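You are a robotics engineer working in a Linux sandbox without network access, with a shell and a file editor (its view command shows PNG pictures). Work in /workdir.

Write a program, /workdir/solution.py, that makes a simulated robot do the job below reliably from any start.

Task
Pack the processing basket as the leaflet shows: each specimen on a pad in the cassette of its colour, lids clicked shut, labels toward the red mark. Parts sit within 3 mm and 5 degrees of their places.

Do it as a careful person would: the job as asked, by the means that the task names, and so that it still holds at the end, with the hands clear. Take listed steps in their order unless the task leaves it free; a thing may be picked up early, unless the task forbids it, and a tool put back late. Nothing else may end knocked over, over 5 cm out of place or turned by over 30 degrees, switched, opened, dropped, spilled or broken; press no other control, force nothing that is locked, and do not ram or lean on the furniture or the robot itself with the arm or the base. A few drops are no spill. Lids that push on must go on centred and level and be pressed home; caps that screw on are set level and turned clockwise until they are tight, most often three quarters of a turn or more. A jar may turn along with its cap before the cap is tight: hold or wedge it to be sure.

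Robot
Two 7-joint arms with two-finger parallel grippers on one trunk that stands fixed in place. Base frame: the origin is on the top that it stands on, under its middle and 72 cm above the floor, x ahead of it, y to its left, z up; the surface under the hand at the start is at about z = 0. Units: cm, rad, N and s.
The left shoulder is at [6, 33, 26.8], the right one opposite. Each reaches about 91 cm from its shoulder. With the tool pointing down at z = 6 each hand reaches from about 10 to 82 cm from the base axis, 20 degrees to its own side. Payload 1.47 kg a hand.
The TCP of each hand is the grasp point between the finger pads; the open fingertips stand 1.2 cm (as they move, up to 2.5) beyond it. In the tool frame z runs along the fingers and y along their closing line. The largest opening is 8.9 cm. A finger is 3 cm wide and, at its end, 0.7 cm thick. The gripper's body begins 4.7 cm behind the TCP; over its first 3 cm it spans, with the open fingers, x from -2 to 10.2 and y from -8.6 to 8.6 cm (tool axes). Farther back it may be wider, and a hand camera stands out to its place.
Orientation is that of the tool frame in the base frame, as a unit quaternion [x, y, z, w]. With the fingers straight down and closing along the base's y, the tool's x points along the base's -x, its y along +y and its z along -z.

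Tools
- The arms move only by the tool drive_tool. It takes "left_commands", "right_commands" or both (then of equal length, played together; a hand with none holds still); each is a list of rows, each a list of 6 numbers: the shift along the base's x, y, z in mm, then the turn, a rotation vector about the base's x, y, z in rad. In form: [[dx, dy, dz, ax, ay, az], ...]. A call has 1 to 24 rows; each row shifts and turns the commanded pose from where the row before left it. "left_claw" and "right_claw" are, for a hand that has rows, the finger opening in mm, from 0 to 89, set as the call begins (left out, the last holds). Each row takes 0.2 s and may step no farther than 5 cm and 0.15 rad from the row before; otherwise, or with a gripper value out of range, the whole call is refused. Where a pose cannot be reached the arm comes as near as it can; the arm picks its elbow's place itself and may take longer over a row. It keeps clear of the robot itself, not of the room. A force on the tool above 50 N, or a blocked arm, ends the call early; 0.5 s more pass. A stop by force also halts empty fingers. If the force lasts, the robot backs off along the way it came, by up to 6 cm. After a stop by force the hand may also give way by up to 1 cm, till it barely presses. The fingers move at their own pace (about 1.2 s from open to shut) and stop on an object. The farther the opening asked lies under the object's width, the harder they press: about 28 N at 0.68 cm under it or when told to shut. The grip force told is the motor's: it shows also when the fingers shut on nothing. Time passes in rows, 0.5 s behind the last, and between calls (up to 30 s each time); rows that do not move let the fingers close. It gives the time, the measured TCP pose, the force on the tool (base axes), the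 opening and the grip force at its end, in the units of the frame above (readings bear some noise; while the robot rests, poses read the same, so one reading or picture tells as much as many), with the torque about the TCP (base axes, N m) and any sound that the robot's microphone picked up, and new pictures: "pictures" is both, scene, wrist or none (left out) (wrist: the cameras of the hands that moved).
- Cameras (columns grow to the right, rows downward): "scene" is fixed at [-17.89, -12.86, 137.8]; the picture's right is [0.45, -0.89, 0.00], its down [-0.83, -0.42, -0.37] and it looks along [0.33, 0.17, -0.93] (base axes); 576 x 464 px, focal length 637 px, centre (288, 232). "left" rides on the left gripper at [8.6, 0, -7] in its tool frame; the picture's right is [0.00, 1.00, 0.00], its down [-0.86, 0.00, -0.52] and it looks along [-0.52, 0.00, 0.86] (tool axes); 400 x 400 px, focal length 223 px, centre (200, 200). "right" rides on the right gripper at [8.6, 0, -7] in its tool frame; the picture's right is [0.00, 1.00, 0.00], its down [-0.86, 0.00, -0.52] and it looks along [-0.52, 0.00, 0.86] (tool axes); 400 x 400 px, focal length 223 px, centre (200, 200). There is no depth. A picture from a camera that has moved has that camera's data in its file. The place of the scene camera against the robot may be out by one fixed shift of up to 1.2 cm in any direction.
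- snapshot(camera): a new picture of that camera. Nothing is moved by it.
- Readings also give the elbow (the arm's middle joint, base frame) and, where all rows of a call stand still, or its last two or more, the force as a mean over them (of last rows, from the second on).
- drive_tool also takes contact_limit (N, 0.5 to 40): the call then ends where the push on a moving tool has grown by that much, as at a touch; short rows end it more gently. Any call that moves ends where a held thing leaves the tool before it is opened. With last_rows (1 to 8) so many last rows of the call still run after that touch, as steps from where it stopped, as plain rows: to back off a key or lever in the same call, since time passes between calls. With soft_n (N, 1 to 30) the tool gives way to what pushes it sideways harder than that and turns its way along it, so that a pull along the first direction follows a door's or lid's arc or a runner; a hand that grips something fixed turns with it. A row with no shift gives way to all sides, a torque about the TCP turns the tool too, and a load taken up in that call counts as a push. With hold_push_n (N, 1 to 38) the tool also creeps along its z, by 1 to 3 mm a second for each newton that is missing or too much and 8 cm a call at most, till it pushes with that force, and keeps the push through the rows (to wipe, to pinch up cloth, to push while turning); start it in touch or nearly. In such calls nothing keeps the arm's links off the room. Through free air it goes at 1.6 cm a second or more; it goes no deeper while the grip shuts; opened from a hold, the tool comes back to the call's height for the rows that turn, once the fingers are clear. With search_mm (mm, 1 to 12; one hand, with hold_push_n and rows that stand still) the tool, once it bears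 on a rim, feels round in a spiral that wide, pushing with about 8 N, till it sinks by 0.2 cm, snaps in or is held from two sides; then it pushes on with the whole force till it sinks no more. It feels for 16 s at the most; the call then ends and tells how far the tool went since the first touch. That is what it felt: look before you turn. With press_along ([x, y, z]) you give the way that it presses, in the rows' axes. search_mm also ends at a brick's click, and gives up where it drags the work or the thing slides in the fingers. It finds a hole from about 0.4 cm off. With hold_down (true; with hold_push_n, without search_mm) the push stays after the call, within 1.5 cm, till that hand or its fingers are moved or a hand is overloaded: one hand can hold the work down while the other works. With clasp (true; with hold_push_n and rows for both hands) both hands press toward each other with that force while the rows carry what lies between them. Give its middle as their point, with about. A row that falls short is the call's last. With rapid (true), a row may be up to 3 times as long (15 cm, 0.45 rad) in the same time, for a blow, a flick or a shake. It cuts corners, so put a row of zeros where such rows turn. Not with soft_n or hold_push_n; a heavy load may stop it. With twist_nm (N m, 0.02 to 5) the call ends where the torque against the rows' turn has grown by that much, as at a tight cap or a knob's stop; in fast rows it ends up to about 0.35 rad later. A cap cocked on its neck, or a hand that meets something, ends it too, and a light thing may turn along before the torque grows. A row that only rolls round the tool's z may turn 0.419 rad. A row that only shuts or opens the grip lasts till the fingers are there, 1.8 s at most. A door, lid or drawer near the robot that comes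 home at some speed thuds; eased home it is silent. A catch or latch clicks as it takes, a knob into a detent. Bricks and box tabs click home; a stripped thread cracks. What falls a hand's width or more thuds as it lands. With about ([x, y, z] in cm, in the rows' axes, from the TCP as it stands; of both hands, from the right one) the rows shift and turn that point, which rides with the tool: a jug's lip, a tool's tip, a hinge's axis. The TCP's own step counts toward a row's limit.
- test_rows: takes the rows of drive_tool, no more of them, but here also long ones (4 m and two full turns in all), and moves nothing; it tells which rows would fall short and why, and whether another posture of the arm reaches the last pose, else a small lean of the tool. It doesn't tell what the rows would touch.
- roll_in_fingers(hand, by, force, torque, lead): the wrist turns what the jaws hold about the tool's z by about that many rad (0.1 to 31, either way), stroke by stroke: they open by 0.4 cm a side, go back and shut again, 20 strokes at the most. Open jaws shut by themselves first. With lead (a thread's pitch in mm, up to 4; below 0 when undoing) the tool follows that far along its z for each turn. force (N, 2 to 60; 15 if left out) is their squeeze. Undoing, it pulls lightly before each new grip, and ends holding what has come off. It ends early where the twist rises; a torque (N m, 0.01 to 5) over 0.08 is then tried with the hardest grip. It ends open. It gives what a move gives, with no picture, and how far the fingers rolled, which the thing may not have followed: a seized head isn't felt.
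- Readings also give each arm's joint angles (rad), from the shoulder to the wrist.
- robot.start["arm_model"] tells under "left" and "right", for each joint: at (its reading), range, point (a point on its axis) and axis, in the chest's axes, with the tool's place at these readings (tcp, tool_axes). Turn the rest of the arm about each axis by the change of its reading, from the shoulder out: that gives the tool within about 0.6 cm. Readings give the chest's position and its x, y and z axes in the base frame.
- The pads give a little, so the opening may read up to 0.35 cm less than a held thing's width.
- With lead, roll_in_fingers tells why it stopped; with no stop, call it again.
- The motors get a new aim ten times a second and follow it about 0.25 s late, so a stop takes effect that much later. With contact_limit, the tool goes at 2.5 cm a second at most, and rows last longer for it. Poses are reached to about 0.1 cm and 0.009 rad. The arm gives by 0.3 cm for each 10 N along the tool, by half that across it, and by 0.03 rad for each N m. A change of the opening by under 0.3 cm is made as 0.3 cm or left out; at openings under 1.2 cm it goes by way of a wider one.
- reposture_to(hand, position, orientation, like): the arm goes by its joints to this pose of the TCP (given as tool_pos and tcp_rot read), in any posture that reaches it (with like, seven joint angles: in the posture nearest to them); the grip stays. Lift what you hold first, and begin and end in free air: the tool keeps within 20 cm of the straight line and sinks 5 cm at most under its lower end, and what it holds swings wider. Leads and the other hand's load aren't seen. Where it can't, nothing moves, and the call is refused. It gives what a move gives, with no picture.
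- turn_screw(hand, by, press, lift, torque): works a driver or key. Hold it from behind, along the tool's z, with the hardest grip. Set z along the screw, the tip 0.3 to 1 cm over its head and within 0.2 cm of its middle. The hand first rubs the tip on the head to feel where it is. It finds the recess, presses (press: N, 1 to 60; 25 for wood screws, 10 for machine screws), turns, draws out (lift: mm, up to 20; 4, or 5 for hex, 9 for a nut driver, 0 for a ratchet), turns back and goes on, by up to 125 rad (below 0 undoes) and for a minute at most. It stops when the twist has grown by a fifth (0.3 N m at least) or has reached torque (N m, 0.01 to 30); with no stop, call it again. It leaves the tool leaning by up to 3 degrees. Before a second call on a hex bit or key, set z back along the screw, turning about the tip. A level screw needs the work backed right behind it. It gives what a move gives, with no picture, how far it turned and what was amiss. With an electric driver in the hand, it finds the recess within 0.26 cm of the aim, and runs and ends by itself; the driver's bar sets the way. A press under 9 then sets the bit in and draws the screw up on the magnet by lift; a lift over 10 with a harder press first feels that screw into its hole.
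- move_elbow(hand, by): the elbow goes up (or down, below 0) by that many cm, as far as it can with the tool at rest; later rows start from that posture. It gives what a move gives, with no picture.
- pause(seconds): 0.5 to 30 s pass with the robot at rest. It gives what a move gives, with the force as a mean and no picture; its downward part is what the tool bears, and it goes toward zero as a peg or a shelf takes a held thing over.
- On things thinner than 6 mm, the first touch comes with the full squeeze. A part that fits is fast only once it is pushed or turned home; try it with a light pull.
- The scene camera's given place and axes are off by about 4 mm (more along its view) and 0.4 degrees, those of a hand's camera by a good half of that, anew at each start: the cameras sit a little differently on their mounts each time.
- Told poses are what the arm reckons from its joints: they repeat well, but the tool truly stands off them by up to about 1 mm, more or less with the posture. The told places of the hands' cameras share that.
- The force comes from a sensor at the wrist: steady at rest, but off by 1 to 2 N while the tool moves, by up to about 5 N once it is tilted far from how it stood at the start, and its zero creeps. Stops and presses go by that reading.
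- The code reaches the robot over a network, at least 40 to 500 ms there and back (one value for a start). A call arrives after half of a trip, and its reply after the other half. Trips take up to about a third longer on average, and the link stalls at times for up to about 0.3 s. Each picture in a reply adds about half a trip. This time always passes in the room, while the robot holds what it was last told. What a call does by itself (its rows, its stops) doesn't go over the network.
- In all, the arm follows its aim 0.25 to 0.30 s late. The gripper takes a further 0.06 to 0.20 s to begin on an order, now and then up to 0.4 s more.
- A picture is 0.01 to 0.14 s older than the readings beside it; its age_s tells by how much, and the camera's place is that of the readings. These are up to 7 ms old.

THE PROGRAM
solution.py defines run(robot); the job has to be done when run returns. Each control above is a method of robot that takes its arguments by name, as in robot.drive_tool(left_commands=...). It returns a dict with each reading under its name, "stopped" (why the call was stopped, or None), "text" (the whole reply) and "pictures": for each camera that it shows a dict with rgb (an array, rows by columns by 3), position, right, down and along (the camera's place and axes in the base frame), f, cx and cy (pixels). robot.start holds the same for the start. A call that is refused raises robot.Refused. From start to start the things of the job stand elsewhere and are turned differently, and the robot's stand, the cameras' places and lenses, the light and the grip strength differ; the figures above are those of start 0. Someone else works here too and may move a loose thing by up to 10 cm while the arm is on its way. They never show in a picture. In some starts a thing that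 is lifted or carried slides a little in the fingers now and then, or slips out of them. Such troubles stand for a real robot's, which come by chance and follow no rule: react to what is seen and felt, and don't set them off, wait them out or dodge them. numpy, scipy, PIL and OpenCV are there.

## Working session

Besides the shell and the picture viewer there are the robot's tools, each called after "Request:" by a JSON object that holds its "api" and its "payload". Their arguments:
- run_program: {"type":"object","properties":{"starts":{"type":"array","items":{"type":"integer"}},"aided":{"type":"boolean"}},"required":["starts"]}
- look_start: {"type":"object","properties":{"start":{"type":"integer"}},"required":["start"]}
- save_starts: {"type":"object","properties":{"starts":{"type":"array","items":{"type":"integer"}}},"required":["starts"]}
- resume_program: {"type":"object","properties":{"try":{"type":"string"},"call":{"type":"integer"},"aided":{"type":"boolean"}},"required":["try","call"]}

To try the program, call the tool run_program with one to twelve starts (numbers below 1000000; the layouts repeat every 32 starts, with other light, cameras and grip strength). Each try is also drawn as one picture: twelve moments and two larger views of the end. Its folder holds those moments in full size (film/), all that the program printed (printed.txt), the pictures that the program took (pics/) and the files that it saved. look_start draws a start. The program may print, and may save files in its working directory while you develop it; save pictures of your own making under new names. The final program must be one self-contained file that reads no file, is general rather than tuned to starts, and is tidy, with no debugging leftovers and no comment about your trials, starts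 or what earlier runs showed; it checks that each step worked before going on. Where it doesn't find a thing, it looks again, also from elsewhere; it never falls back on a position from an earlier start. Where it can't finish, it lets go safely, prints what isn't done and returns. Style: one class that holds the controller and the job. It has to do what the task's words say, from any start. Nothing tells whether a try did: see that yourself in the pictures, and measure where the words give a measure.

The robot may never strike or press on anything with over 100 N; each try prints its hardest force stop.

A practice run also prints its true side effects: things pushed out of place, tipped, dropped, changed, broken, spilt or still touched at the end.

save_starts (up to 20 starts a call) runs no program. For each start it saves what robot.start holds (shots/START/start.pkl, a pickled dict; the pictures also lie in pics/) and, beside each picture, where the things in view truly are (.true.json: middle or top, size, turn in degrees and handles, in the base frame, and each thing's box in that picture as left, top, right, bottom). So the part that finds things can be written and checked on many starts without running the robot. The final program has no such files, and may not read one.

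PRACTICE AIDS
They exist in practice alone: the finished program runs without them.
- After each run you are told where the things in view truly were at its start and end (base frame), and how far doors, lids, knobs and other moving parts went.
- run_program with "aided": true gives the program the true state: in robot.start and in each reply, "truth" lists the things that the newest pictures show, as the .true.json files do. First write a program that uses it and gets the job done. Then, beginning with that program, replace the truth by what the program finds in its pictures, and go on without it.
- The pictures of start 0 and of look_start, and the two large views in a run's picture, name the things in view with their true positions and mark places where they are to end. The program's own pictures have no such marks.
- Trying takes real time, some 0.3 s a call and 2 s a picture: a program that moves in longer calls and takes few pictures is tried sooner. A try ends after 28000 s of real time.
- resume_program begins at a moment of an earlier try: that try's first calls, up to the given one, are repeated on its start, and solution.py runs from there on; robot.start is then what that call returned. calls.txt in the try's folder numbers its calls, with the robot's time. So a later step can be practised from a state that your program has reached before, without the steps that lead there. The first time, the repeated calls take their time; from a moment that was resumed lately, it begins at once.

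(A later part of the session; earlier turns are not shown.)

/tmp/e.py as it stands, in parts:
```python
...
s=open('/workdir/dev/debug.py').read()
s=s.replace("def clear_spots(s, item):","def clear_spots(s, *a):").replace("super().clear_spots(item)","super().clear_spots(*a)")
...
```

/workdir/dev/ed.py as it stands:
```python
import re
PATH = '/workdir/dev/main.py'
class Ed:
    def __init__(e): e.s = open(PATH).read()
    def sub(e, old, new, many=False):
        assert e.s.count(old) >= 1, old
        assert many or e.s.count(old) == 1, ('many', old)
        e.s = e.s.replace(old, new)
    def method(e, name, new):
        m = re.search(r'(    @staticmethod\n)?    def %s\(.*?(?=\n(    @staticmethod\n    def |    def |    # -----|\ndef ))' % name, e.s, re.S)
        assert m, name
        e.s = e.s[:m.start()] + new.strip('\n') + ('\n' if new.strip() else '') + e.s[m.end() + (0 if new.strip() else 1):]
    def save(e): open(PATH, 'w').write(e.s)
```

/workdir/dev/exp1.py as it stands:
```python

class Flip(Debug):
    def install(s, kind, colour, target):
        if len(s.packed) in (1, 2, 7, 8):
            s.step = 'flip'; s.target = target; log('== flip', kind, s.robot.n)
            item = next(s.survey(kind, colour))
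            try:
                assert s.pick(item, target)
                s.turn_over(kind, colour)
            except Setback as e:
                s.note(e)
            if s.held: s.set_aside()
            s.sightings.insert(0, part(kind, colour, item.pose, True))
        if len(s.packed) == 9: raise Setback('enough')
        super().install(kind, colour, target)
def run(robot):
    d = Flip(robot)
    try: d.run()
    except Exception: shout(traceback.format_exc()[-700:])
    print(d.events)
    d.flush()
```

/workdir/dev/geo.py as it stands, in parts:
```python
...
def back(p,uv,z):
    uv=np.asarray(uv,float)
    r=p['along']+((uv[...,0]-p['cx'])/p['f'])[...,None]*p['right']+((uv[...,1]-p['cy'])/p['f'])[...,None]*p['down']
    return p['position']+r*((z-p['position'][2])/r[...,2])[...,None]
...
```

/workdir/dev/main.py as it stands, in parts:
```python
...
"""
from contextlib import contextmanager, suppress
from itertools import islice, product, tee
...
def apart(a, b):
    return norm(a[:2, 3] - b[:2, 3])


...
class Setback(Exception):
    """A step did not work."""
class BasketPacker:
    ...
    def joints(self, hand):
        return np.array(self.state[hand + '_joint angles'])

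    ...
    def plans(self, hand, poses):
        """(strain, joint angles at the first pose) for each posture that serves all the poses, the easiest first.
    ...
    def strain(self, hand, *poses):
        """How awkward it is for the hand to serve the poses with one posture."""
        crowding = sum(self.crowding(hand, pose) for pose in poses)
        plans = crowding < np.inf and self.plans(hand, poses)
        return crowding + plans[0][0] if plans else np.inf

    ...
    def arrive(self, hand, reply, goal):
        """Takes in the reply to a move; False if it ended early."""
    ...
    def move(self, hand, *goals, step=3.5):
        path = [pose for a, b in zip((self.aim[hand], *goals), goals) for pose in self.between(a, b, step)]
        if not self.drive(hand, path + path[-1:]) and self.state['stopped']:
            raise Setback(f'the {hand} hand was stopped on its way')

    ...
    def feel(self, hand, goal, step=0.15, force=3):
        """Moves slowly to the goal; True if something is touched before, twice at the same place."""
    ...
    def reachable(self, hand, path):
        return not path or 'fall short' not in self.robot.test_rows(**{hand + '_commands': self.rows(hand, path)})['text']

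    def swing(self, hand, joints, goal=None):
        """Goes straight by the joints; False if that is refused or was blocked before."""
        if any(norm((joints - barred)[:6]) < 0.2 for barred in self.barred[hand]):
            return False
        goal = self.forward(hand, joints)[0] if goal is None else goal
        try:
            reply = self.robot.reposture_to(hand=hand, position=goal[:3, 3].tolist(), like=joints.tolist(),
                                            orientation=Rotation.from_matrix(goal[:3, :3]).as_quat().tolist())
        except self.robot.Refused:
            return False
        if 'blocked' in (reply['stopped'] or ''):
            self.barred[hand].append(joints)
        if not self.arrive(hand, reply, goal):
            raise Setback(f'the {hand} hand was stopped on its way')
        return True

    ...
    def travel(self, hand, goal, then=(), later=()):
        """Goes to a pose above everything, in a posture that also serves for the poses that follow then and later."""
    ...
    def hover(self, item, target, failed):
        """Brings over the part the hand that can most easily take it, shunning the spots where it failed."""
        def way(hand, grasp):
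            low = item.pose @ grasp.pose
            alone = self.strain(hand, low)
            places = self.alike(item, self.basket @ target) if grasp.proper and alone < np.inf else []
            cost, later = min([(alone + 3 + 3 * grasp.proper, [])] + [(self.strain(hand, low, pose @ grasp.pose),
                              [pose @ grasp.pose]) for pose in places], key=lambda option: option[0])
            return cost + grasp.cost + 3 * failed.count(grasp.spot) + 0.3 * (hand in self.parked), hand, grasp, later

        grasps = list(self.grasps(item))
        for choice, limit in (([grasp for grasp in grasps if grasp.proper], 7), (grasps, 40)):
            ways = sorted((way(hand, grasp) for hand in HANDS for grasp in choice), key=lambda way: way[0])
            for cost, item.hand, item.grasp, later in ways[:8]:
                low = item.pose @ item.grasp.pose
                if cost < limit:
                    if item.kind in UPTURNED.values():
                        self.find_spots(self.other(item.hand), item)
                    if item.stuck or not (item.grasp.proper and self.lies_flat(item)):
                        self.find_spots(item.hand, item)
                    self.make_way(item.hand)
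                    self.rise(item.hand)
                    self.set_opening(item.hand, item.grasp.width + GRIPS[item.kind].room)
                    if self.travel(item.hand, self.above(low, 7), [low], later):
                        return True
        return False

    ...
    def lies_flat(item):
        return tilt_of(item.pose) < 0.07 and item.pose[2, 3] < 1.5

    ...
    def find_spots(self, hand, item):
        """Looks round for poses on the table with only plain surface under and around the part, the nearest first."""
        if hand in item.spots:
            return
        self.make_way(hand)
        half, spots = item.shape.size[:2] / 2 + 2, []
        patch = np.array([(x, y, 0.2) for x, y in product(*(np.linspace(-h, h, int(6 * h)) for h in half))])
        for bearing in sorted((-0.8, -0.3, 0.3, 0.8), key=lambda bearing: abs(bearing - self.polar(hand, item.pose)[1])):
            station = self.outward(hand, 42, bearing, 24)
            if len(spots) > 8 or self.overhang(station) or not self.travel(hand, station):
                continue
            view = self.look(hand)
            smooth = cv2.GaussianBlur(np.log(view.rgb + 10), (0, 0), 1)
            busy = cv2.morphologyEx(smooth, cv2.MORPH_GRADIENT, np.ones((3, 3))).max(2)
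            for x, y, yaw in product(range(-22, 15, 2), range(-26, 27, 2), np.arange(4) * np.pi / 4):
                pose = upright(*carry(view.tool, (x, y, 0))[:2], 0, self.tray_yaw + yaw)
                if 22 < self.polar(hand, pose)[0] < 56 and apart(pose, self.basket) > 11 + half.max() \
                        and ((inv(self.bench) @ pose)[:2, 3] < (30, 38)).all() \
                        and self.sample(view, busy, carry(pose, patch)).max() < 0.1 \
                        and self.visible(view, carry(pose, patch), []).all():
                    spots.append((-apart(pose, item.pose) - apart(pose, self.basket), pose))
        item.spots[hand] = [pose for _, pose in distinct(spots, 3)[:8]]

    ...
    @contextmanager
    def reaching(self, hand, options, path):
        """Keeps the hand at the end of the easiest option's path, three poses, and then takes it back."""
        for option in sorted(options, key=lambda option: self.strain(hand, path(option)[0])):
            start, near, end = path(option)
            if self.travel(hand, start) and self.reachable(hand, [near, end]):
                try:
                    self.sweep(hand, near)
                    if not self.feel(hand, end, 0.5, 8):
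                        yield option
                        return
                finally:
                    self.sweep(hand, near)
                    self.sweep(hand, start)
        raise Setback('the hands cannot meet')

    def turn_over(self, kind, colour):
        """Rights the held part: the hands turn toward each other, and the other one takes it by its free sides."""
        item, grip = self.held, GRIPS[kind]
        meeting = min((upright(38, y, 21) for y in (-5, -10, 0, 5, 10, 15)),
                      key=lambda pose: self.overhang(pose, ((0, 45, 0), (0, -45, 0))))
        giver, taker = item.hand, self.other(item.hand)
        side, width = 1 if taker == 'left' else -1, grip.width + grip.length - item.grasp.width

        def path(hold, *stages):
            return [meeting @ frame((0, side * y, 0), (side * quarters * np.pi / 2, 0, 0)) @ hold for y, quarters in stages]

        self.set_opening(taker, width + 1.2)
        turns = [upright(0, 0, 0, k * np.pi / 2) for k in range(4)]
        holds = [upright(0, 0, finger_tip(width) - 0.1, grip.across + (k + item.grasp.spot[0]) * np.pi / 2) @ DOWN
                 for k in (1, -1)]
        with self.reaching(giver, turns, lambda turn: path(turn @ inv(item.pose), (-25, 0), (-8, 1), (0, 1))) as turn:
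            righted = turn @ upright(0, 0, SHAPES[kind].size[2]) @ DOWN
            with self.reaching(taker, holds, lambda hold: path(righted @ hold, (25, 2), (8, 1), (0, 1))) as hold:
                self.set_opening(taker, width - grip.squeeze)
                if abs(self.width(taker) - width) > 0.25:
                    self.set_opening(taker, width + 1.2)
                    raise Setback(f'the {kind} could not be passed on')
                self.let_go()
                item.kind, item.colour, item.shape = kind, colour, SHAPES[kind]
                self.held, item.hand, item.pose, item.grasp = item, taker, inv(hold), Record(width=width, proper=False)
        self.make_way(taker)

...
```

```bash
cd /workdir && grep 'elbow\|blocked\|SETB\|REFUSED' runs/025_start44/log.txt | head -14 | cut -c1-230; echo; grep 'elbow\|blocked\|SETB\|REFUSED' runs/025_start57/log.txt | cut -c1-200 | sed 's/ t [0-9.]* .*elbow.*//' | head -64
```

```text
  #44 elbow left [0.59, 37.58, 55.7] -> [0.59, 37.58, 55.7] [ 0.6 -0.4 -0.2  2.5  0.4  0.9 -2.9] t 73.7 t: 73.7 left_tool_pos: [38.01, 11.49, 23.18] left_tcp_rot: [0.002, 0.9
  #46 elbow left [5.98, 47.11, 53.0] -> [5.98, 47.11, 53.0] [ 1.3 -0.6 -0.9  2.6  0.5  0.6 -3.1] t 76.0 t: 76.0 left_tool_pos: [38.01, 7.98, 22.48] left_tcp_rot: [0.001, 0.92
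  #47 drive left t 78.1 [38.45, 6.24, 22.33] F [0.4, 0.4, 0.0] w 5.2 16.1 q [ 1.5 -0.7 -1.   2.7  0.4  0.5 -3. ]  stopped in row 3 (left hand): the arm was blocked (forearm on something outside) 
  #48 drive left t 79.8 [38.87, 4.87, 22.24] F [0.2, 0.4, -0.1] w 5.2 17.3 q [ 1.6 -0.7 -1.1  2.7  0.4  0.4 -3.1]  stopped in row 2 (left hand): the arm was blocked (forearm on something outside) 
* SETBACK #48 v14 flip the left hand was stopped on its way
  #158 REFUSED reposture_to it found no way there; nothing moved right [ 23.8 -27.1  13. ] [-0.5 -0.4  0.7  2.7 -2.8 -0.8  3. ] from [-1.2 -0.6  1.1  2.6 -2.5 -1.   2.6]
  #276 elbow right [-3.11, -34.69, 55.1] -> [-3.11, -34.69, 55.1] [ 0.1 -0.5 -0.2  2.5  0.3  1.2 -1.8] t 411.2 t: 411.2 left_tool_pos: [31.86, 35.59, 29.98] left_tcp_rot: [0.999, 0.
  #278 elbow right [-0.59, -36.1, 55.71] -> [-0.59, -36.1, 55.71] [ 0.1 -0.4 -0.4  2.6  0.6  1.2 -2.1] t 413.6 t: 413.6 left_tool_pos: [31.86, 35.59, 29.98] left_tcp_rot: [0.999, 0.
  #280 elbow right [5.39, -36.2, 56.38] -> [5.31, -36.22, 56.4] [ 0.2 -0.2 -0.6  2.6  1.   1.4 -2.4] t 415.9 t: 415.9 left_tool_pos: [31.86, 35.59, 29.97] left_tcp_rot: [0.999, 0.
  #282 elbow right [15.29, -34.1, 55.01] -> [15.3, -34.12, 55.1] [ 0.2  0.2 -0.6  2.5  1.2  1.8 -2.7] t 418.2 t: 418.2 left_tool_pos: [31.86, 35.59, 29.98] left_tcp_rot: [0.999, 0.
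  #287 elbow left [1.3, 37.4, 55.89] -> [1.3, 37.4, 55.89] [ 0.6 -0.4 -0.2  2.5  0.4  0.9 -2.9] t 428.1 t: 428.1 left_tool_pos: [38.04, 11.11, 22.0] left_tcp_rot: [0.001, 0.9
  #289 elbow left [7.19, 47.19, 52.99] -> [7.1, 47.2, 53.01] [ 1.4 -0.6 -0.9  2.7  0.5  0.5 -3.1] t 430.4 t: 430.4 left_tool_pos: [38.0, 7.18, 21.65] left_tcp_rot: [0.0, 0.924,
  #290 drive left t 432.2 [38.49, 5.31, 21.55] F [0.0, 0.5, -0.1] w 7.4 0.1 q [ 1.6 -0.7 -1.1  2.7  0.4  0.4 -3.1]  stopped in row 3 (left hand): the arm was blocked (forearm on something outside) 
  #291 drive left t 433.9 [38.77, 4.0, 21.61] F [-0.2, 0.4, -0.5] w 7.4 0.1 q [ 1.6 -0.7 -1.1  2.6  0.4  0.4 -3. ]  stopped in row 2 (left hand): the arm was blocked (forearm on something outside) 

  #57 elbow left [14.4, 35.21, 55.31] -> [14.4, 35.21, 55.31] [-0.3  0.1  0.   1.9  0.2  1.8  2.8] t 120.7 t: 120.7 left_tool_pos: [39.35, 36.4, 22.9] left_tcp_rot: [0.055, 0.93
  #59 elbow left [16.71, 36.6, 54.3] -> [16.71, 36.6, 54.3] [-0.3  0.2  0.   1.9  0.4  1.9  2.5] t 123.2 t: 123.2 left_tool_pos: [39.31, 32.75, 22.28] left_tcp_rot: [0.11, 0.8
  #61 elbow left [19.79, 38.4, 52.61] -> [19.81, 38.32, 52.6] [-0.4  0.3  0.1  1.9  0.6  2.   2.3] t 125.7 t: 125.7 left_tool_pos: [39.25, 29.13, 21.72] left_tcp_rot: [0.164, 0.
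  #63 elbow left [23.91, 39.79, 49.6] -> [23.91, 39.79, 49.6] [-0.4  0.5  0.1  1.9  0.8  2.1  2.1] t 128.2 t: 128.2 left_tool_pos: [39.24, 25.46, 21.09] left_tcp_rot: [0.21, 0.6
  #69 elbow right [0.11, -28.8, 55.71] -> [1.4, -31.4, 56.2] [ 0.1 -0.3  0.4  2.4  0.6  0.9 -1.4] t 137.8 t: 137.8 left_tool_pos: [39.24, 17.49, 21.05] left_tcp_rot: [0.209, 0.
  #71 elbow right [3.19, -32.1, 56.41] -> [3.19, -32.1, 56.41] [ 0.2 -0.3  0.3  2.5  1.2  0.8 -1.9] t 140.3 t: 140.3 left_tool_pos: [39.24, 17.49, 21.05] left_tcp_rot: [0.209, 0.
  #73 elbow right [7.59, -31.29, 56.52] -> [7.62, -31.42, 56.5] [ 0.3 -0.1  0.2  2.5  1.7  1.  -2.4] t 142.8 t: 142.8 left_tool_pos: [39.24, 17.49, 21.05] left_tcp_rot: [0.209, 0.
  #75 elbow right [15.41, -29.2, 54.81] -> [15.41, -29.3, 54.79] [ 0.3  0.2  0.2  2.5  2.   1.3 -2.7] t 145.3 t: 145.3 left_tool_pos: [39.24, 17.49, 21.05] left_tcp_rot: [0.209, 0.
  #81 elbow right [15.4, -29.3, 54.8] -> [15.4, -29.3, 54.8] [ 0.3  0.2  0.2  2.5  2.   1.3 -2.7] t 156.4 t: 156.4 left_tool_pos: [40.43, 19.12, 21.09] left_tcp_rot: [0.209, 0.
  #83 elbow right [7.7, -31.3, 56.5] -> [7.79, -31.3, 56.48] [ 0.3 -0.1  0.2  2.5  1.7  1.  -2.4] t 159.0 t: 159.0 left_tool_pos: [40.43, 19.13, 21.09] left_tcp_rot: [0.209, 0.
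  #85 elbow right [3.2, -32.32, 56.41] -> [3.2, -32.32, 56.41] [ 0.3 -0.3  0.3  2.5  1.2  0.8 -1.9] t 161.5 t: 161.5 left_tool_pos: [40.43, 19.13, 21.09] left_tcp_rot: [0.209, 0.
  #87 elbow right [1.39, -31.7, 56.21] -> [1.39, -31.7, 56.21] [ 0.2 -0.3  0.4  2.4  0.6  0.9 -1.4] t 164.0 t: 164.0 left_tool_pos: [40.43, 19.13, 21.09] left_tcp_rot: [0.209, 0.
  #89 elbow right [2.2, -30.59, 56.21] -> [2.2, -30.59, 56.21] [ 0.1 -0.3  0.5  2.3  0.2  1.1 -1.1] t 166.5 t: 166.5 left_tool_pos: [40.43, 19.13, 21.09] left_tcp_rot: [0.209, 0.
  #91 elbow left [23.9, 39.68, 49.61] -> [24.0, 39.7, 49.6] [-0.4  0.5  0.1  1.9  0.8  2.1  2.1] t 168.8 t: 168.8 left_tool_pos: [39.3, 25.46, 21.09] left_tcp_rot: [0.209, 0.6
  #93 elbow left [20.09, 37.9, 52.59] -> [20.11, 37.89, 52.51] [-0.3  0.3 -0.   1.9  0.6  2.   2.3] t 171.3 t: 171.3 left_tool_pos: [39.28, 29.12, 21.66] left_tcp_rot: [0.164, 0.
  #95 elbow left [16.79, 36.22, 54.42] -> [16.79, 36.22, 54.42] [-0.3  0.2 -0.   1.9  0.4  1.9  2.5] t 173.8 t: 173.8 left_tool_pos: [39.31, 32.73, 22.28] left_tcp_rot: [0.114, 0.
  #97 elbow left [14.39, 34.89, 55.31] -> [14.39, 34.89, 55.31] [-0.2  0.1 -0.   1.9  0.2  1.8  2.7] t 176.3 t: 176.3 left_tool_pos: [39.3, 36.41, 22.93] left_tcp_rot: [0.059, 0.9
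  #99 elbow left [13.11, 34.0, 55.69] -> [13.11, 34.0, 55.69] [-0.1  0.1 -0.   1.9 -0.1  1.7  3. ] t 178.8 t: 178.8 left_tool_pos: [39.31, 39.96, 23.49] left_tcp_rot: [0.0, 0.95
  #140 elbow left [-1.6, 33.31, 55.6] -> [-1.71, 33.3, 55.61] [-0.1 -0.4 -0.2  2.5  0.3  1.2 -2. ] t 263.0 t: 263.0 left_tool_pos: [37.96, 36.49, 23.24] left_tcp_rot: [-0.693, 0
  #142 elbow left [1.8, 34.79, 56.19] -> [1.8, 34.79, 56.19] [-0.1 -0.3 -0.4  2.5  0.6  1.4 -2.2] t 265.5 t: 265.5 left_tool_pos: [37.99, 32.96, 22.45] left_tcp_rot: [-0.652, 0
  #144 elbow left [8.01, 35.6, 56.4] -> [8.01, 35.6, 56.4] [-0.  -0.1 -0.5  2.5  0.9  1.6 -2.5] t 268.0 t: 268.0 left_tool_pos: [37.99, 29.45, 21.73] left_tcp_rot: [-0.587, 0
  #146 elbow left [16.9, 36.2, 54.32] -> [16.8, 36.2, 54.41] [-0.1  0.2 -0.5  2.4  1.1  1.9 -2.8] t 270.6 t: 270.6 left_tool_pos: [37.98, 25.92, 20.96] left_tcp_rot: [0.5, -0.5
  #152 elbow right [0.39, -29.01, 55.8] -> [1.99, -32.08, 56.28] [ 0.2 -0.3  0.3  2.5  0.6  0.8 -3. ] t 282.0 t: 282.0 left_tool_pos: [38.03, 17.96, 20.97] left_tcp_rot: [0.501, -0
  #153 drive right t 286.6 [39.58, -6.04, 20.04] F [0.2, 0.1, -0.3] w 8.72 0.1 q [ 0.5 -0.2 -0.   2.5  0.7  0.7 -3. ]  stopped in row 3 (right hand): the arm was blocked (forearm on something outside)
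  #154 drive right t 291.6 [40.99, -8.22, 18.53] F [1.2, -0.9, -0.5] w 8.72 0.2 q [ 0.6 -0.2 -0.1  2.5  0.7  0.7 -3. ]  stopped in row 2 (right hand): the arm was blocked (forearm on something outside
  #156 elbow left [16.7, 36.29, 54.39] -> [16.61, 36.29, 54.41] [-0.1  0.2 -0.5  2.5  1.1  1.9 -2.8] t 294.1 t: 294.1 left_tool_pos: [37.9, 25.98, 21.02] left_tcp_rot: [0.501, -0.
  #158 elbow left [7.81, 35.61, 56.4] -> [7.81, 35.61, 56.4] [-0.  -0.1 -0.5  2.5  0.9  1.6 -2.5] t 296.6 t: 296.6 left_tool_pos: [37.93, 29.45, 21.76] left_tcp_rot: [0.59, -0.
  #160 elbow left [1.59, 34.69, 56.2] -> [1.59, 34.69, 56.2] [-0.1 -0.3 -0.4  2.5  0.6  1.4 -2.2] t 299.1 t: 299.1 left_tool_pos: [37.99, 33.04, 22.53] left_tcp_rot: [0.654, -0
  #162 elbow left [-1.71, 33.4, 55.5] -> [-1.7, 33.41, 55.61] [-0.1 -0.4 -0.2  2.5  0.3  1.2 -2. ] t 301.6 t: 301.6 left_tool_pos: [37.98, 36.5, 23.24] left_tcp_rot: [0.694, -0.
  #164 elbow left [-3.31, 31.69, 55.0] -> [-3.31, 31.69, 55.0] [-0.2 -0.5 -0.   2.5 -0.   1.2 -1.8] t 304.2 t: 304.2 left_tool_pos: [38.0, 40.01, 24.02] left_tcp_rot: [0.708, -0.
* SETBACK #164 v23 1:cassette the right hand was stopped on its way
  #202 elbow left [-1.3, 32.69, 55.71] -> [-1.3, 32.69, 55.71] [-0.2 -0.4 -0.2  2.4  0.3  1.3  2.7] t 388.2 t: 388.2 left_tool_pos: [37.97, 36.48, 23.23] left_tcp_rot: [0.002, 0.
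  #204 elbow left [2.31, 34.19, 56.31] -> [2.22, 34.2, 56.31] [-0.1 -0.3 -0.3  2.4  0.6  1.4  2.5] t 390.7 t: 390.7 left_tool_pos: [38.01, 32.97, 22.49] left_tcp_rot: [0.004, 0.
  #206 elbow left [8.3, 35.4, 56.4] -> [8.19, 35.4, 56.42] [-0.1 -0.1 -0.4  2.5  0.9  1.6  2.2] t 393.2 t: 393.2 left_tool_pos: [37.97, 29.37, 21.78] left_tcp_rot: [0.004, 0.
  #208 elbow left [16.61, 36.61, 54.41] -> [16.61, 36.61, 54.41] [-0.1  0.2 -0.4  2.4  1.1  1.9  2. ] t 395.8 t: 395.8 left_tool_pos: [37.97, 25.85, 20.98] left_tcp_rot: [-0.001, -
  #214 elbow right [0.39, -28.79, 55.69] -> [1.62, -31.3, 56.21] [ 0.1 -0.3  0.4  2.4  0.6  0.9 -1.4] t 405.4 t: 405.4 left_tool_pos: [38.01, 17.83, 20.99] left_tcp_rot: [-0.001, -
  #216 elbow right [3.41, -32.01, 56.39] -> [3.41, -32.01, 56.39] [ 0.2 -0.2  0.3  2.5  1.2  0.8 -1.9] t 407.9 t: 407.9 left_tool_pos: [38.01, 17.82, 20.99] left_tcp_rot: [-0.001, -
  #218 elbow right [7.91, -31.19, 56.49] -> [7.91, -31.19, 56.49] [ 0.3 -0.1  0.2  2.5  1.7  1.  -2.4] t 410.4 t: 410.4 left_tool_pos: [38.01, 17.83, 20.99] left_tcp_rot: [-0.001, -
  #220 elbow right [15.51, -29.19, 54.8] -> [15.51, -29.19, 54.8] [ 0.3  0.2  0.2  2.5  2.   1.3 -2.7] t 413.0 t: 413.0 left_tool_pos: [38.01, 17.82, 20.99] left_tcp_rot: [-0.001, -
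  #226 elbow right [15.52, -29.21, 54.8] -> [15.52, -29.21, 54.8] [ 0.3  0.2  0.2  2.5  2.   1.3 -2.7] t 424.3 t: 424.3 left_tool_pos: [37.98, 19.83, 21.03] left_tcp_rot: [-0.001, -
  #228 elbow right [7.88, -31.2, 56.49] -> [7.88, -31.2, 56.49] [ 0.3 -0.1  0.2  2.5  1.7  1.  -2.4] t 426.8 t: 426.8 left_tool_pos: [37.98, 19.83, 21.03] left_tcp_rot: [-0.001, -
  #230 elbow right [3.4, -32.1, 56.42] -> [3.4, -32.1, 56.42] [ 0.3 -0.2  0.3  2.5  1.2  0.8 -1.9] t 429.3 t: 429.3 left_tool_pos: [37.98, 19.83, 21.03] left_tcp_rot: [-0.001, -
  #232 elbow right [1.61, -31.61, 56.2] -> [1.61, -31.61, 56.2] [ 0.2 -0.3  0.4  2.5  0.6  0.8 -1.4] t 431.8 t: 431.8 left_tool_pos: [37.98, 19.83, 21.03] left_tcp_rot: [-0.001, -
  #234 elbow right [2.5, -30.51, 56.31] -> [2.5, -30.51, 56.31] [ 0.1 -0.3  0.5  2.3  0.2  1.  -1.1] t 434.3 t: 434.3 left_tool_pos: [37.98, 19.83, 21.03] left_tcp_rot: [-0.001, -
  #236 elbow left [16.51, 36.71, 54.4] -> [16.51, 36.71, 54.4] [-0.1  0.2 -0.4  2.4  1.1  1.9  2. ] t 436.6 t: 436.6 left_tool_pos: [37.93, 25.84, 21.02] left_tcp_rot: [0.003, 0.
  #238 elbow left [8.12, 35.39, 56.39] -> [8.12, 35.39, 56.39] [-0.1 -0.1 -0.4  2.5  0.9  1.6  2.2] t 439.1 t: 439.1 left_tool_pos: [37.97, 29.39, 21.73] left_tcp_rot: [0.002, 0.
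  #240 elbow left [2.11, 34.62, 56.31] -> [2.11, 34.62, 56.31] [-0.1 -0.3 -0.4  2.4  0.6  1.4  2.5] t 441.6 t: 441.6 left_tool_pos: [38.0, 32.92, 22.48] left_tcp_rot: [0.002, 0.9
  #242 elbow left [-1.5, 33.1, 55.61] -> [-1.5, 33.1, 55.61] [-0.1 -0.4 -0.2  2.5  0.3  1.2  2.7] t 444.1 t: 444.1 left_tool_pos: [37.97, 36.44, 23.21] left_tcp_rot: [0.001, 0.
  #244 elbow left [-3.13, 31.2, 55.1] -> [-3.13, 31.2, 55.1] [-0.2 -0.5 -0.   2.5 -0.   1.2  2.9] t 446.6 t: 446.6 left_tool_pos: [38.02, 40.0, 23.92] left_tcp_rot: [0.002, 1.0
  #441 elbow left [-1.31, 33.31, 55.6] -> [-1.31, 33.31, 55.6] [-0.1 -0.4 -0.2  2.5  0.3  1.2 -2. ] t 760.4 t: 760.4 left_tool_pos: [38.07, 36.33, 22.84] left_tcp_rot: [-0.691, 0
  #443 elbow left [1.98, 34.8, 56.3] -> [1.98, 34.8, 56.3] [-0.1 -0.3 -0.4  2.5  0.6  1.4 -2.2] t 762.9 t: 762.9 left_tool_pos: [38.08, 32.78, 22.19] left_tcp_rot: [-0.651, 0
  #445 elbow left [7.9, 35.6, 56.39] -> [7.9, 35.6, 56.39] [-0.  -0.1 -0.5  2.5  0.9  1.6 -2.5] t 765.4 t: 765.4 left_tool_pos: [38.04, 29.15, 21.64] left_tcp_rot: [-0.588, 0
  #447 elbow left [16.91, 36.11, 54.31] -> [16.8, 36.1, 54.4] [-0.1  0.2 -0.5  2.5  1.1  1.9 -2.8] t 767.9 t: 767.9 left_tool_pos: [38.08, 25.49, 20.96] left_tcp_rot: [-0.499, 0
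  #453 elbow right [-0.22, -29.1, 55.7] -> [1.1, -31.69, 56.11] [ 0.1 -0.3  0.4  2.4  0.6  0.9 -3. ] t 779.3 t: 779.3 left_tool_pos: [38.08, 17.53, 20.93] left_tcp_rot: [-0.5, 0.5
  #454 drive right t 782.6 [38.42, -4.82, 22.18] F [0.1, -0.9, 0.5] w 7.4 0.1 q [ 0.5 -0.3  0.   2.5  0.7  0.8 -3.1]  stopped in row 3 (right hand): the arm was blocked (forearm on something outside) 
  #455 drive right t 784.2 [38.74, -4.77, 21.99] F [0.9, -0.4, 0.9] w 7.4 0.1 q [ 0.7 -0.3 -0.2  2.5  0.7  0.7 -3.1]  stopped in row 2 (right hand): the arm was blocked (forearm on something outside) 
  #456 drive left t 785.8 [38.05, 25.08, 20.93] F [-0.4, -0.5, 0.2] w 5.2 27.7 q [-0.1  0.2 -0.5  2.5  1.1  1.9 -2.8]  stopped in row 4 (right hand): the arm was blocked (forearm on something outside)
* SETBACK #456 v67 flip the left hand was stopped on its way
  #458 repos left t 788.2 [33.45, 22.01, 21.49] F [0.2, -0.1, 0.0] w 5.2 27.2 q [-0.  -0.2 -0.3  2.6  0.9  1.5 -2.5]  stopped (right hand): the arm was blocked (forearm on something outside) 
```

```bash
cd /workdir && cat > dev/e11.py <<'E'
from ed import *
e = Ed()
e.method('sweep', '')
a = e.s.index('    def reaching('); b = e.s.index('    def turn_over(')
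e.s = e.s[:a] + '''    def reaching(self, hand, options, path):
        """Keeps the hand at the end of the easiest option's path, three poses, and then takes it back.
        The last joint needs a quarter turn to spare, or the elbow would swing out on the way."""
        for option in sorted(options, key=lambda option: self.strain(hand, path(option)[0])):
            start, near, end = path(option)
            if all(joints[6] > -1.3 for _, joints in self.plans(hand, [start])[:1]) \\
                    and self.travel(hand, start) and self.reachable(hand, [near, end]):
                with ExitStack() as way_back:
                    way_back.callback(self.move, hand, start)
                    self.move(hand, near)
                    way_back.callback(self.move, hand, near)
                    if not self.feel(hand, end, 0.5, 8):
                        yield option
                        return
        raise Setback('the hands cannot meet')

''' + e.s[b:]
e.sub('import contextmanager, suppress', 'import ExitStack, contextmanager, suppress')
e.sub('''        if 'blocked' in (reply['stopped'] or ''):
            self.barred[hand].append(joints)
        if not self.arrive(hand, reply, goal):
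            raise''', '''        before = self.joints(hand)
        if not self.arrive(hand, reply, goal):
            if 'blocked' in reply['text']:
                self.barred[hand].append(joints)
                self.swing(hand, before)
            raise''')
e.save()
E
cd dev && python3 e11.py && cd .. && sed -n '/def swing/,/def route/p' dev/main.py;  cat dev/main.py dev/debug.py dev/exp1.py > solution.py; sed -i 's/if len(s.packed) in (1, 2, 7, 8)/if len(s.packed) in (1, 7)/; s/if len(s.packed) == 9/if len(s.packed) == 8/' solution.py
```

```text
    def swing(self, hand, joints, goal=None):
        """Goes straight by the joints; False if that is refused or was blocked before."""
        if any(norm((joints - barred)[:6]) < 0.2 for barred in self.barred[hand]):
            return False
        goal = self.forward(hand, joints)[0] if goal is None else goal
        try:
            reply = self.robot.reposture_to(hand=hand, position=goal[:3, 3].tolist(), like=joints.tolist(),
                                            orientation=Rotation.from_matrix(goal[:3, :3]).as_quat().tolist())
        except self.robot.Refused:
            return False
        before = self.joints(hand)
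        if not self.arrive(hand, reply, goal):
            if 'blocked' in reply['text']:
                self.barred[hand].append(joints)
                self.swing(hand, before)
            raise Setback(f'the {hand} hand was stopped on its way')
        return True

    def route(self, hand, start, end, depth=4):
```

Request:
{"api": "run_program", "payload": {"starts": [44,57], "aided": true}}

```text
start 44: the program ran to its end; ended at 746 s after 427 calls; force stops 0; side effects: none; picture: runs/026_start44/film.png
truly, at the start (base frame, cm): processing basket middle [23.8, -5.5, 3.9], turned 8.0 degrees; upper tier middle [45.3, 16.9, 1.7], turned -91.0 degrees; large cassette middle [40.4, 33.5, 1.3], turned 89.0 degrees; biopsy pad middle [23.7, -26.9, 1.3], turned -91.0 degrees; inked specimen middle [31.1, -43.0, 1.3], turned -91.0 degrees; large cassette middle [24.5, 12.3, 1.3], turned -91.0 degrees; biopsy pad middle [23.5, -34.8, 1.3], turned -91.0 degrees; inked specimen middle [31.5, -27.0, 1.3], turned -91.0 degrees; large cassette middle [30.3, 33.6, 1.3], turned 86.0 degrees; biopsy pad middle [23.3, -42.8, 1.3], turned -91.0 degrees; inked specimen middle [30.9, -51.0, 1.3], turned -91.0 degrees; large cassette middle [24.7, 21.8, 1.3], turned -91.0 degrees; biopsy pad middle [23.1, -50.8, 1.3], turned -91.0 degrees; inked specimen middle [31.3, -35.0, 1.3], turned -91.0 degrees; basket cover middle [35.0, 17.1, 1.8], turned -91.0 degrees; cassette lid middle [39.8, -27.2, 1.4], turned -91.0 degrees
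truly, at the end (base frame, cm): processing basket middle [23.8, -5.5, 3.9], turned 8.0 degrees; upper tier middle [45.3, 16.9, 1.7], turned -91.0 degrees; large cassette middle [19.8, -6.2, 2.7], turned 8.0 degrees; biopsy pad middle [27.8, -4.3, 2.3], turned 8.0 degrees; large cassette middle [27.9, -5.0, 2.7], turned 8.0 degrees; biopsy pad middle [23.5, -34.9, 1.3], turned -91.0 degrees; inked specimen middle [27.7, -4.3, 2.8], turned 8.0 degrees; large cassette middle [30.3, 33.6, 1.3], turned 86.0 degrees; inked specimen middle [30.9, -51.0, 1.3], turned -91.0 degrees; large cassette middle [24.7, 21.8, 1.3], turned -91.0 degrees; biopsy pad middle [23.1, -50.8, 1.3], turned -91.0 degrees; inked specimen middle [31.3, -35.0, 1.3], turned -91.0 degrees; basket cover middle [35.0, 17.1, 1.8], turned -91.0 degrees; cassette lid middle [39.8, -27.2, 1.4], turned -91.0 degrees; cassette lid middle [39.6, -35.3, 1.4], turned -92.0 degrees; cassette lid middle [19.7, -5.5, 3.5], turned -172.0 degrees
Stopped, as enough. Not packed: lid, tier, blue cassette, orange cassette, teal pad, teal pad, blue specimen, orange specimen, lid, lid, cover
[]

start 57: the program ran to its end; ended at 1816 s after 1017 calls; force stops 0; side effects: none; picture: runs/026_start57/film.png
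truly, at the start (base frame, cm): processing basket middle [50.2, 21.3, 3.9], turned -113.0 degrees; upper tier middle [77.4, 3.6, 1.7], turned -167.0 degrees; large cassette middle [89.1, 17.1, 1.3], turned -167.0 degrees; biopsy pad middle [33.3, 14.1, 1.3], turned -169.0 degrees; inked specimen middle [19.0, 3.5, 1.3], turned -169.0 degrees; large cassette middle [67.8, 22.6, 1.3], turned -167.0 degrees; biopsy pad middle [25.4, 12.7, 1.3], turned -169.0 degrees; inked specimen middle [34.7, 6.5, 1.3], turned -169.0 degrees; large cassette middle [86.3, 27.0, 1.3], turned -167.0 degrees; biopsy pad middle [17.5, 11.2, 1.3], turned -169.0 degrees; inked specimen middle [11.1, 2.1, 1.3], turned -169.0 degrees; large cassette middle [77.0, 24.8, 1.3], turned -167.0 degrees; biopsy pad middle [9.7, 9.7, 1.3], turned -169.0 degrees; inked specimen middle [26.8, 5.0, 1.3], turned -169.0 degrees; basket cover middle [75.1, 13.7, 1.8], turned -167.0 degrees; cassette lid middle [36.2, -1.7, 1.4], turned -169.0 degrees
truly, at the end (base frame, cm): processing basket middle [50.2, 21.3, 3.9], turned -113.0 degrees; upper tier middle [77.5, 3.8, 1.7], turned -167.0 degrees; large cassette middle [28.4, -15.5, 0.9], turned -78.0 degrees; biopsy pad middle [33.3, 14.1, 1.3], turned -169.0 degrees; inked specimen middle [19.0, 3.5, 1.3], turned -169.0 degrees; large cassette middle [67.9, 22.8, 1.3], turned -167.0 degrees; biopsy pad middle [25.4, 12.7, 1.3], turned -169.0 degrees; inked specimen middle [34.7, 6.5, 1.3], turned -169.0 degrees; large cassette middle [86.4, 27.1, 1.3], turned -167.0 degrees; biopsy pad middle [17.5, 11.2, 1.3], turned -169.0 degrees; inked specimen middle [11.1, 2.1, 1.3], turned -169.0 degrees; large cassette middle [77.1, 25.0, 1.3], turned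 -167.0 degrees; biopsy pad middle [9.7, 9.7, 1.3], turned -169.0 degrees; inked specimen middle [26.8, 5.0, 1.3], turned -169.0 degrees; basket cover middle [75.1, 13.8, 1.8], turned -167.0 degrees; cassette lid middle [36.2, -1.7, 1.4], turned -169.0 degrees
Stopped, as the place of the cassette is out of reach. Not packed: yellow cassette, green cassette, teal pad, teal pad, yellow specimen, green specimen, lid, lid, tier, blue cassette, orange cassette, teal pad, teal pad, blue specimen, orange specimen, lid, lid, cover
['1:cassette of the cassette', '1:cassette of the cassette', '1:cassette of the cassette', '1:cassette of the cassette', '1:cassette of the cassette', '1:cassette of the cassette', '1:cassette of the cassette', '1:cassette of the cassette', '1:cassette of the cassette', '1:cassette of the cassette', '1:cassette of the cassette']
```

```bash
cd /workdir; grep '^\*\|hover\|test\|REFUSED' runs/026_start57/log.txt | sed -n '6,34p' | cut -c1-220
```

```text
*   v18 spots 1:cassette right 3 ['[28.39 -15.70 0.00 y-78.9 t0.0]'] 12s
*   v20 spots 1:cassette left 8 ['[47.09 3.45 0.00 y-78.9 t0.0]'] 14s
  hover #97 1:cassette left (0, 0) cost 0.0 [36.35 -9.78 13.68 y-89.8 t7.8] [ 1.   0.2  0.   2.1 -0.1  0.8  2.7] 36s
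*   set aside #131 1:cassette [28.36 -15.66 0.16 y-79.1 t0.3] 
  #133 REFUSED reposture_to it found no way there; nothing moved left [ 28.4 -15.7  13. ] [ 1.1  0.3  0.   1.9 -0.   0.9 -1.8] from [-0.5 -0.8 -0.   2.5 -0.   1.4  0. ]
*   refused #133 1:cassette False
  #139 REFUSED reposture_to it found no way there; nothing moved left [ 28.4 -15.7  13. ] [-1.7 -1.   2.5  1.  -2.6 -1.3  1. ] from [-2.1 -0.5  2.2  1.6 -2.7 -1.3  1.8]
*   refused #139 1:cassette False
  #144 REFUSED reposture_to it found no way there; nothing moved left [ 28.4 -15.7  13. ] [ 1.1  0.3  0.   1.9 -0.   0.9  1.3] from [ 0.4 -0.9  0.   2.9  0.   1.1  0. ]
*   refused #144 1:cassette False
  #150 REFUSED reposture_to it found no way there; nothing moved left [ 28.4 -15.7  13. ] [-1.7 -1.   2.5  1.  -2.6 -1.3 -2.1] from [-1.7 -0.5  2.2  1.6 -2.7 -1.3  0.3]
*   refused #150 1:cassette False
  #155 REFUSED reposture_to it found no way there; nothing moved left [ 28.4 -15.7  13. ] [ 1.1  0.3  0.   1.9 -0.   0.9 -1.8] from [ 0.4 -0.9  0.   2.9  0.   1.1 -0. ]
*   refused #155 1:cassette False
  #161 REFUSED reposture_to it found no way there; nothing moved left [ 28.4 -15.7  13. ] [-1.7 -1.   2.5  1.  -2.6 -1.3  1. ] from [-1.7 -0.5  2.2  1.6 -2.7 -1.3  1.8]
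*   refused #161 1:cassette False
  #166 REFUSED reposture_to it found no way there; nothing moved left [ 28.4 -15.7  13. ] [ 1.1  0.3  0.   1.9 -0.   0.9  1.3] from [ 0.4 -0.9  0.   2.9  0.   1.1 -0. ]
*   refused #166 1:cassette False
  #172 REFUSED reposture_to it found no way there; nothing moved left [ 28.4 -15.7  13. ] [-1.7 -1.   2.5  1.  -2.6 -1.3 -2.1] from [-1.7 -0.5  2.2  1.6 -2.7 -1.3  0.3]
*   refused #172 1:cassette False
  hover #185 1:cassette right (0, 0) cost 0.0 [28.37 -15.73 13.03 y10.9 t0.3] [-1.1 -0.3  1.5  2.3 -2.7 -0.9 -0. ] 166s
* SETBACK #192 v25 1:cassette the place of the cassette is out of reach
*   set aside #200 1:cassette [28.29 -15.61 0.01 y-78.6 t0.1] 
  #206 REFUSED reposture_to it found no way there; nothing moved left [ 28.3 -15.6  13. ] [ 1.1  0.3 -0.   1.9  0.   0.9 -1.8] from [-0.5 -0.8 -0.   2.5 -0.   1.4  0. ]
*   refused #206 1:cassette False
  #212 REFUSED reposture_to it found no way there; nothing moved left [ 28.3 -15.6  13. ] [-1.7 -1.   2.5  1.  -2.6 -1.3  1. ] from [-2.1 -0.5  2.1  1.6 -2.7 -1.3  1.8]
*   refused #212 1:cassette False
  #217 REFUSED reposture_to it found no way there; nothing moved left [ 28.3 -15.6  13. ] [ 1.1  0.3 -0.   1.9  0.   0.9  1.3] from [ 0.4 -0.9  0.   2.9  0.   1.1 -0. ]
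*   refused #217 1:cassette False
```

```bash
cd /workdir && cat > dev/e12.py <<'E'
from ed import *
e = Ed()
e.sub("if item.stuck or not (item.grasp.proper and self.lies_flat(item)):", "if item.stuck or not (later and self.lies_flat(item)):")
e.sub("-apart(pose, item.pose) - apart(pose, self.basket)", "-apart(pose, item.pose) - 1.3 * apart(pose, self.basket)")
e.sub("under and around the part, the nearest first.", "under and around the part, toward the basket.")
e.save()
E
cd dev && python3 e12.py && cd .. && cat dev/main.py dev/debug.py > solution.py && python3 -c "import solution"
```

```text
(no output)
```

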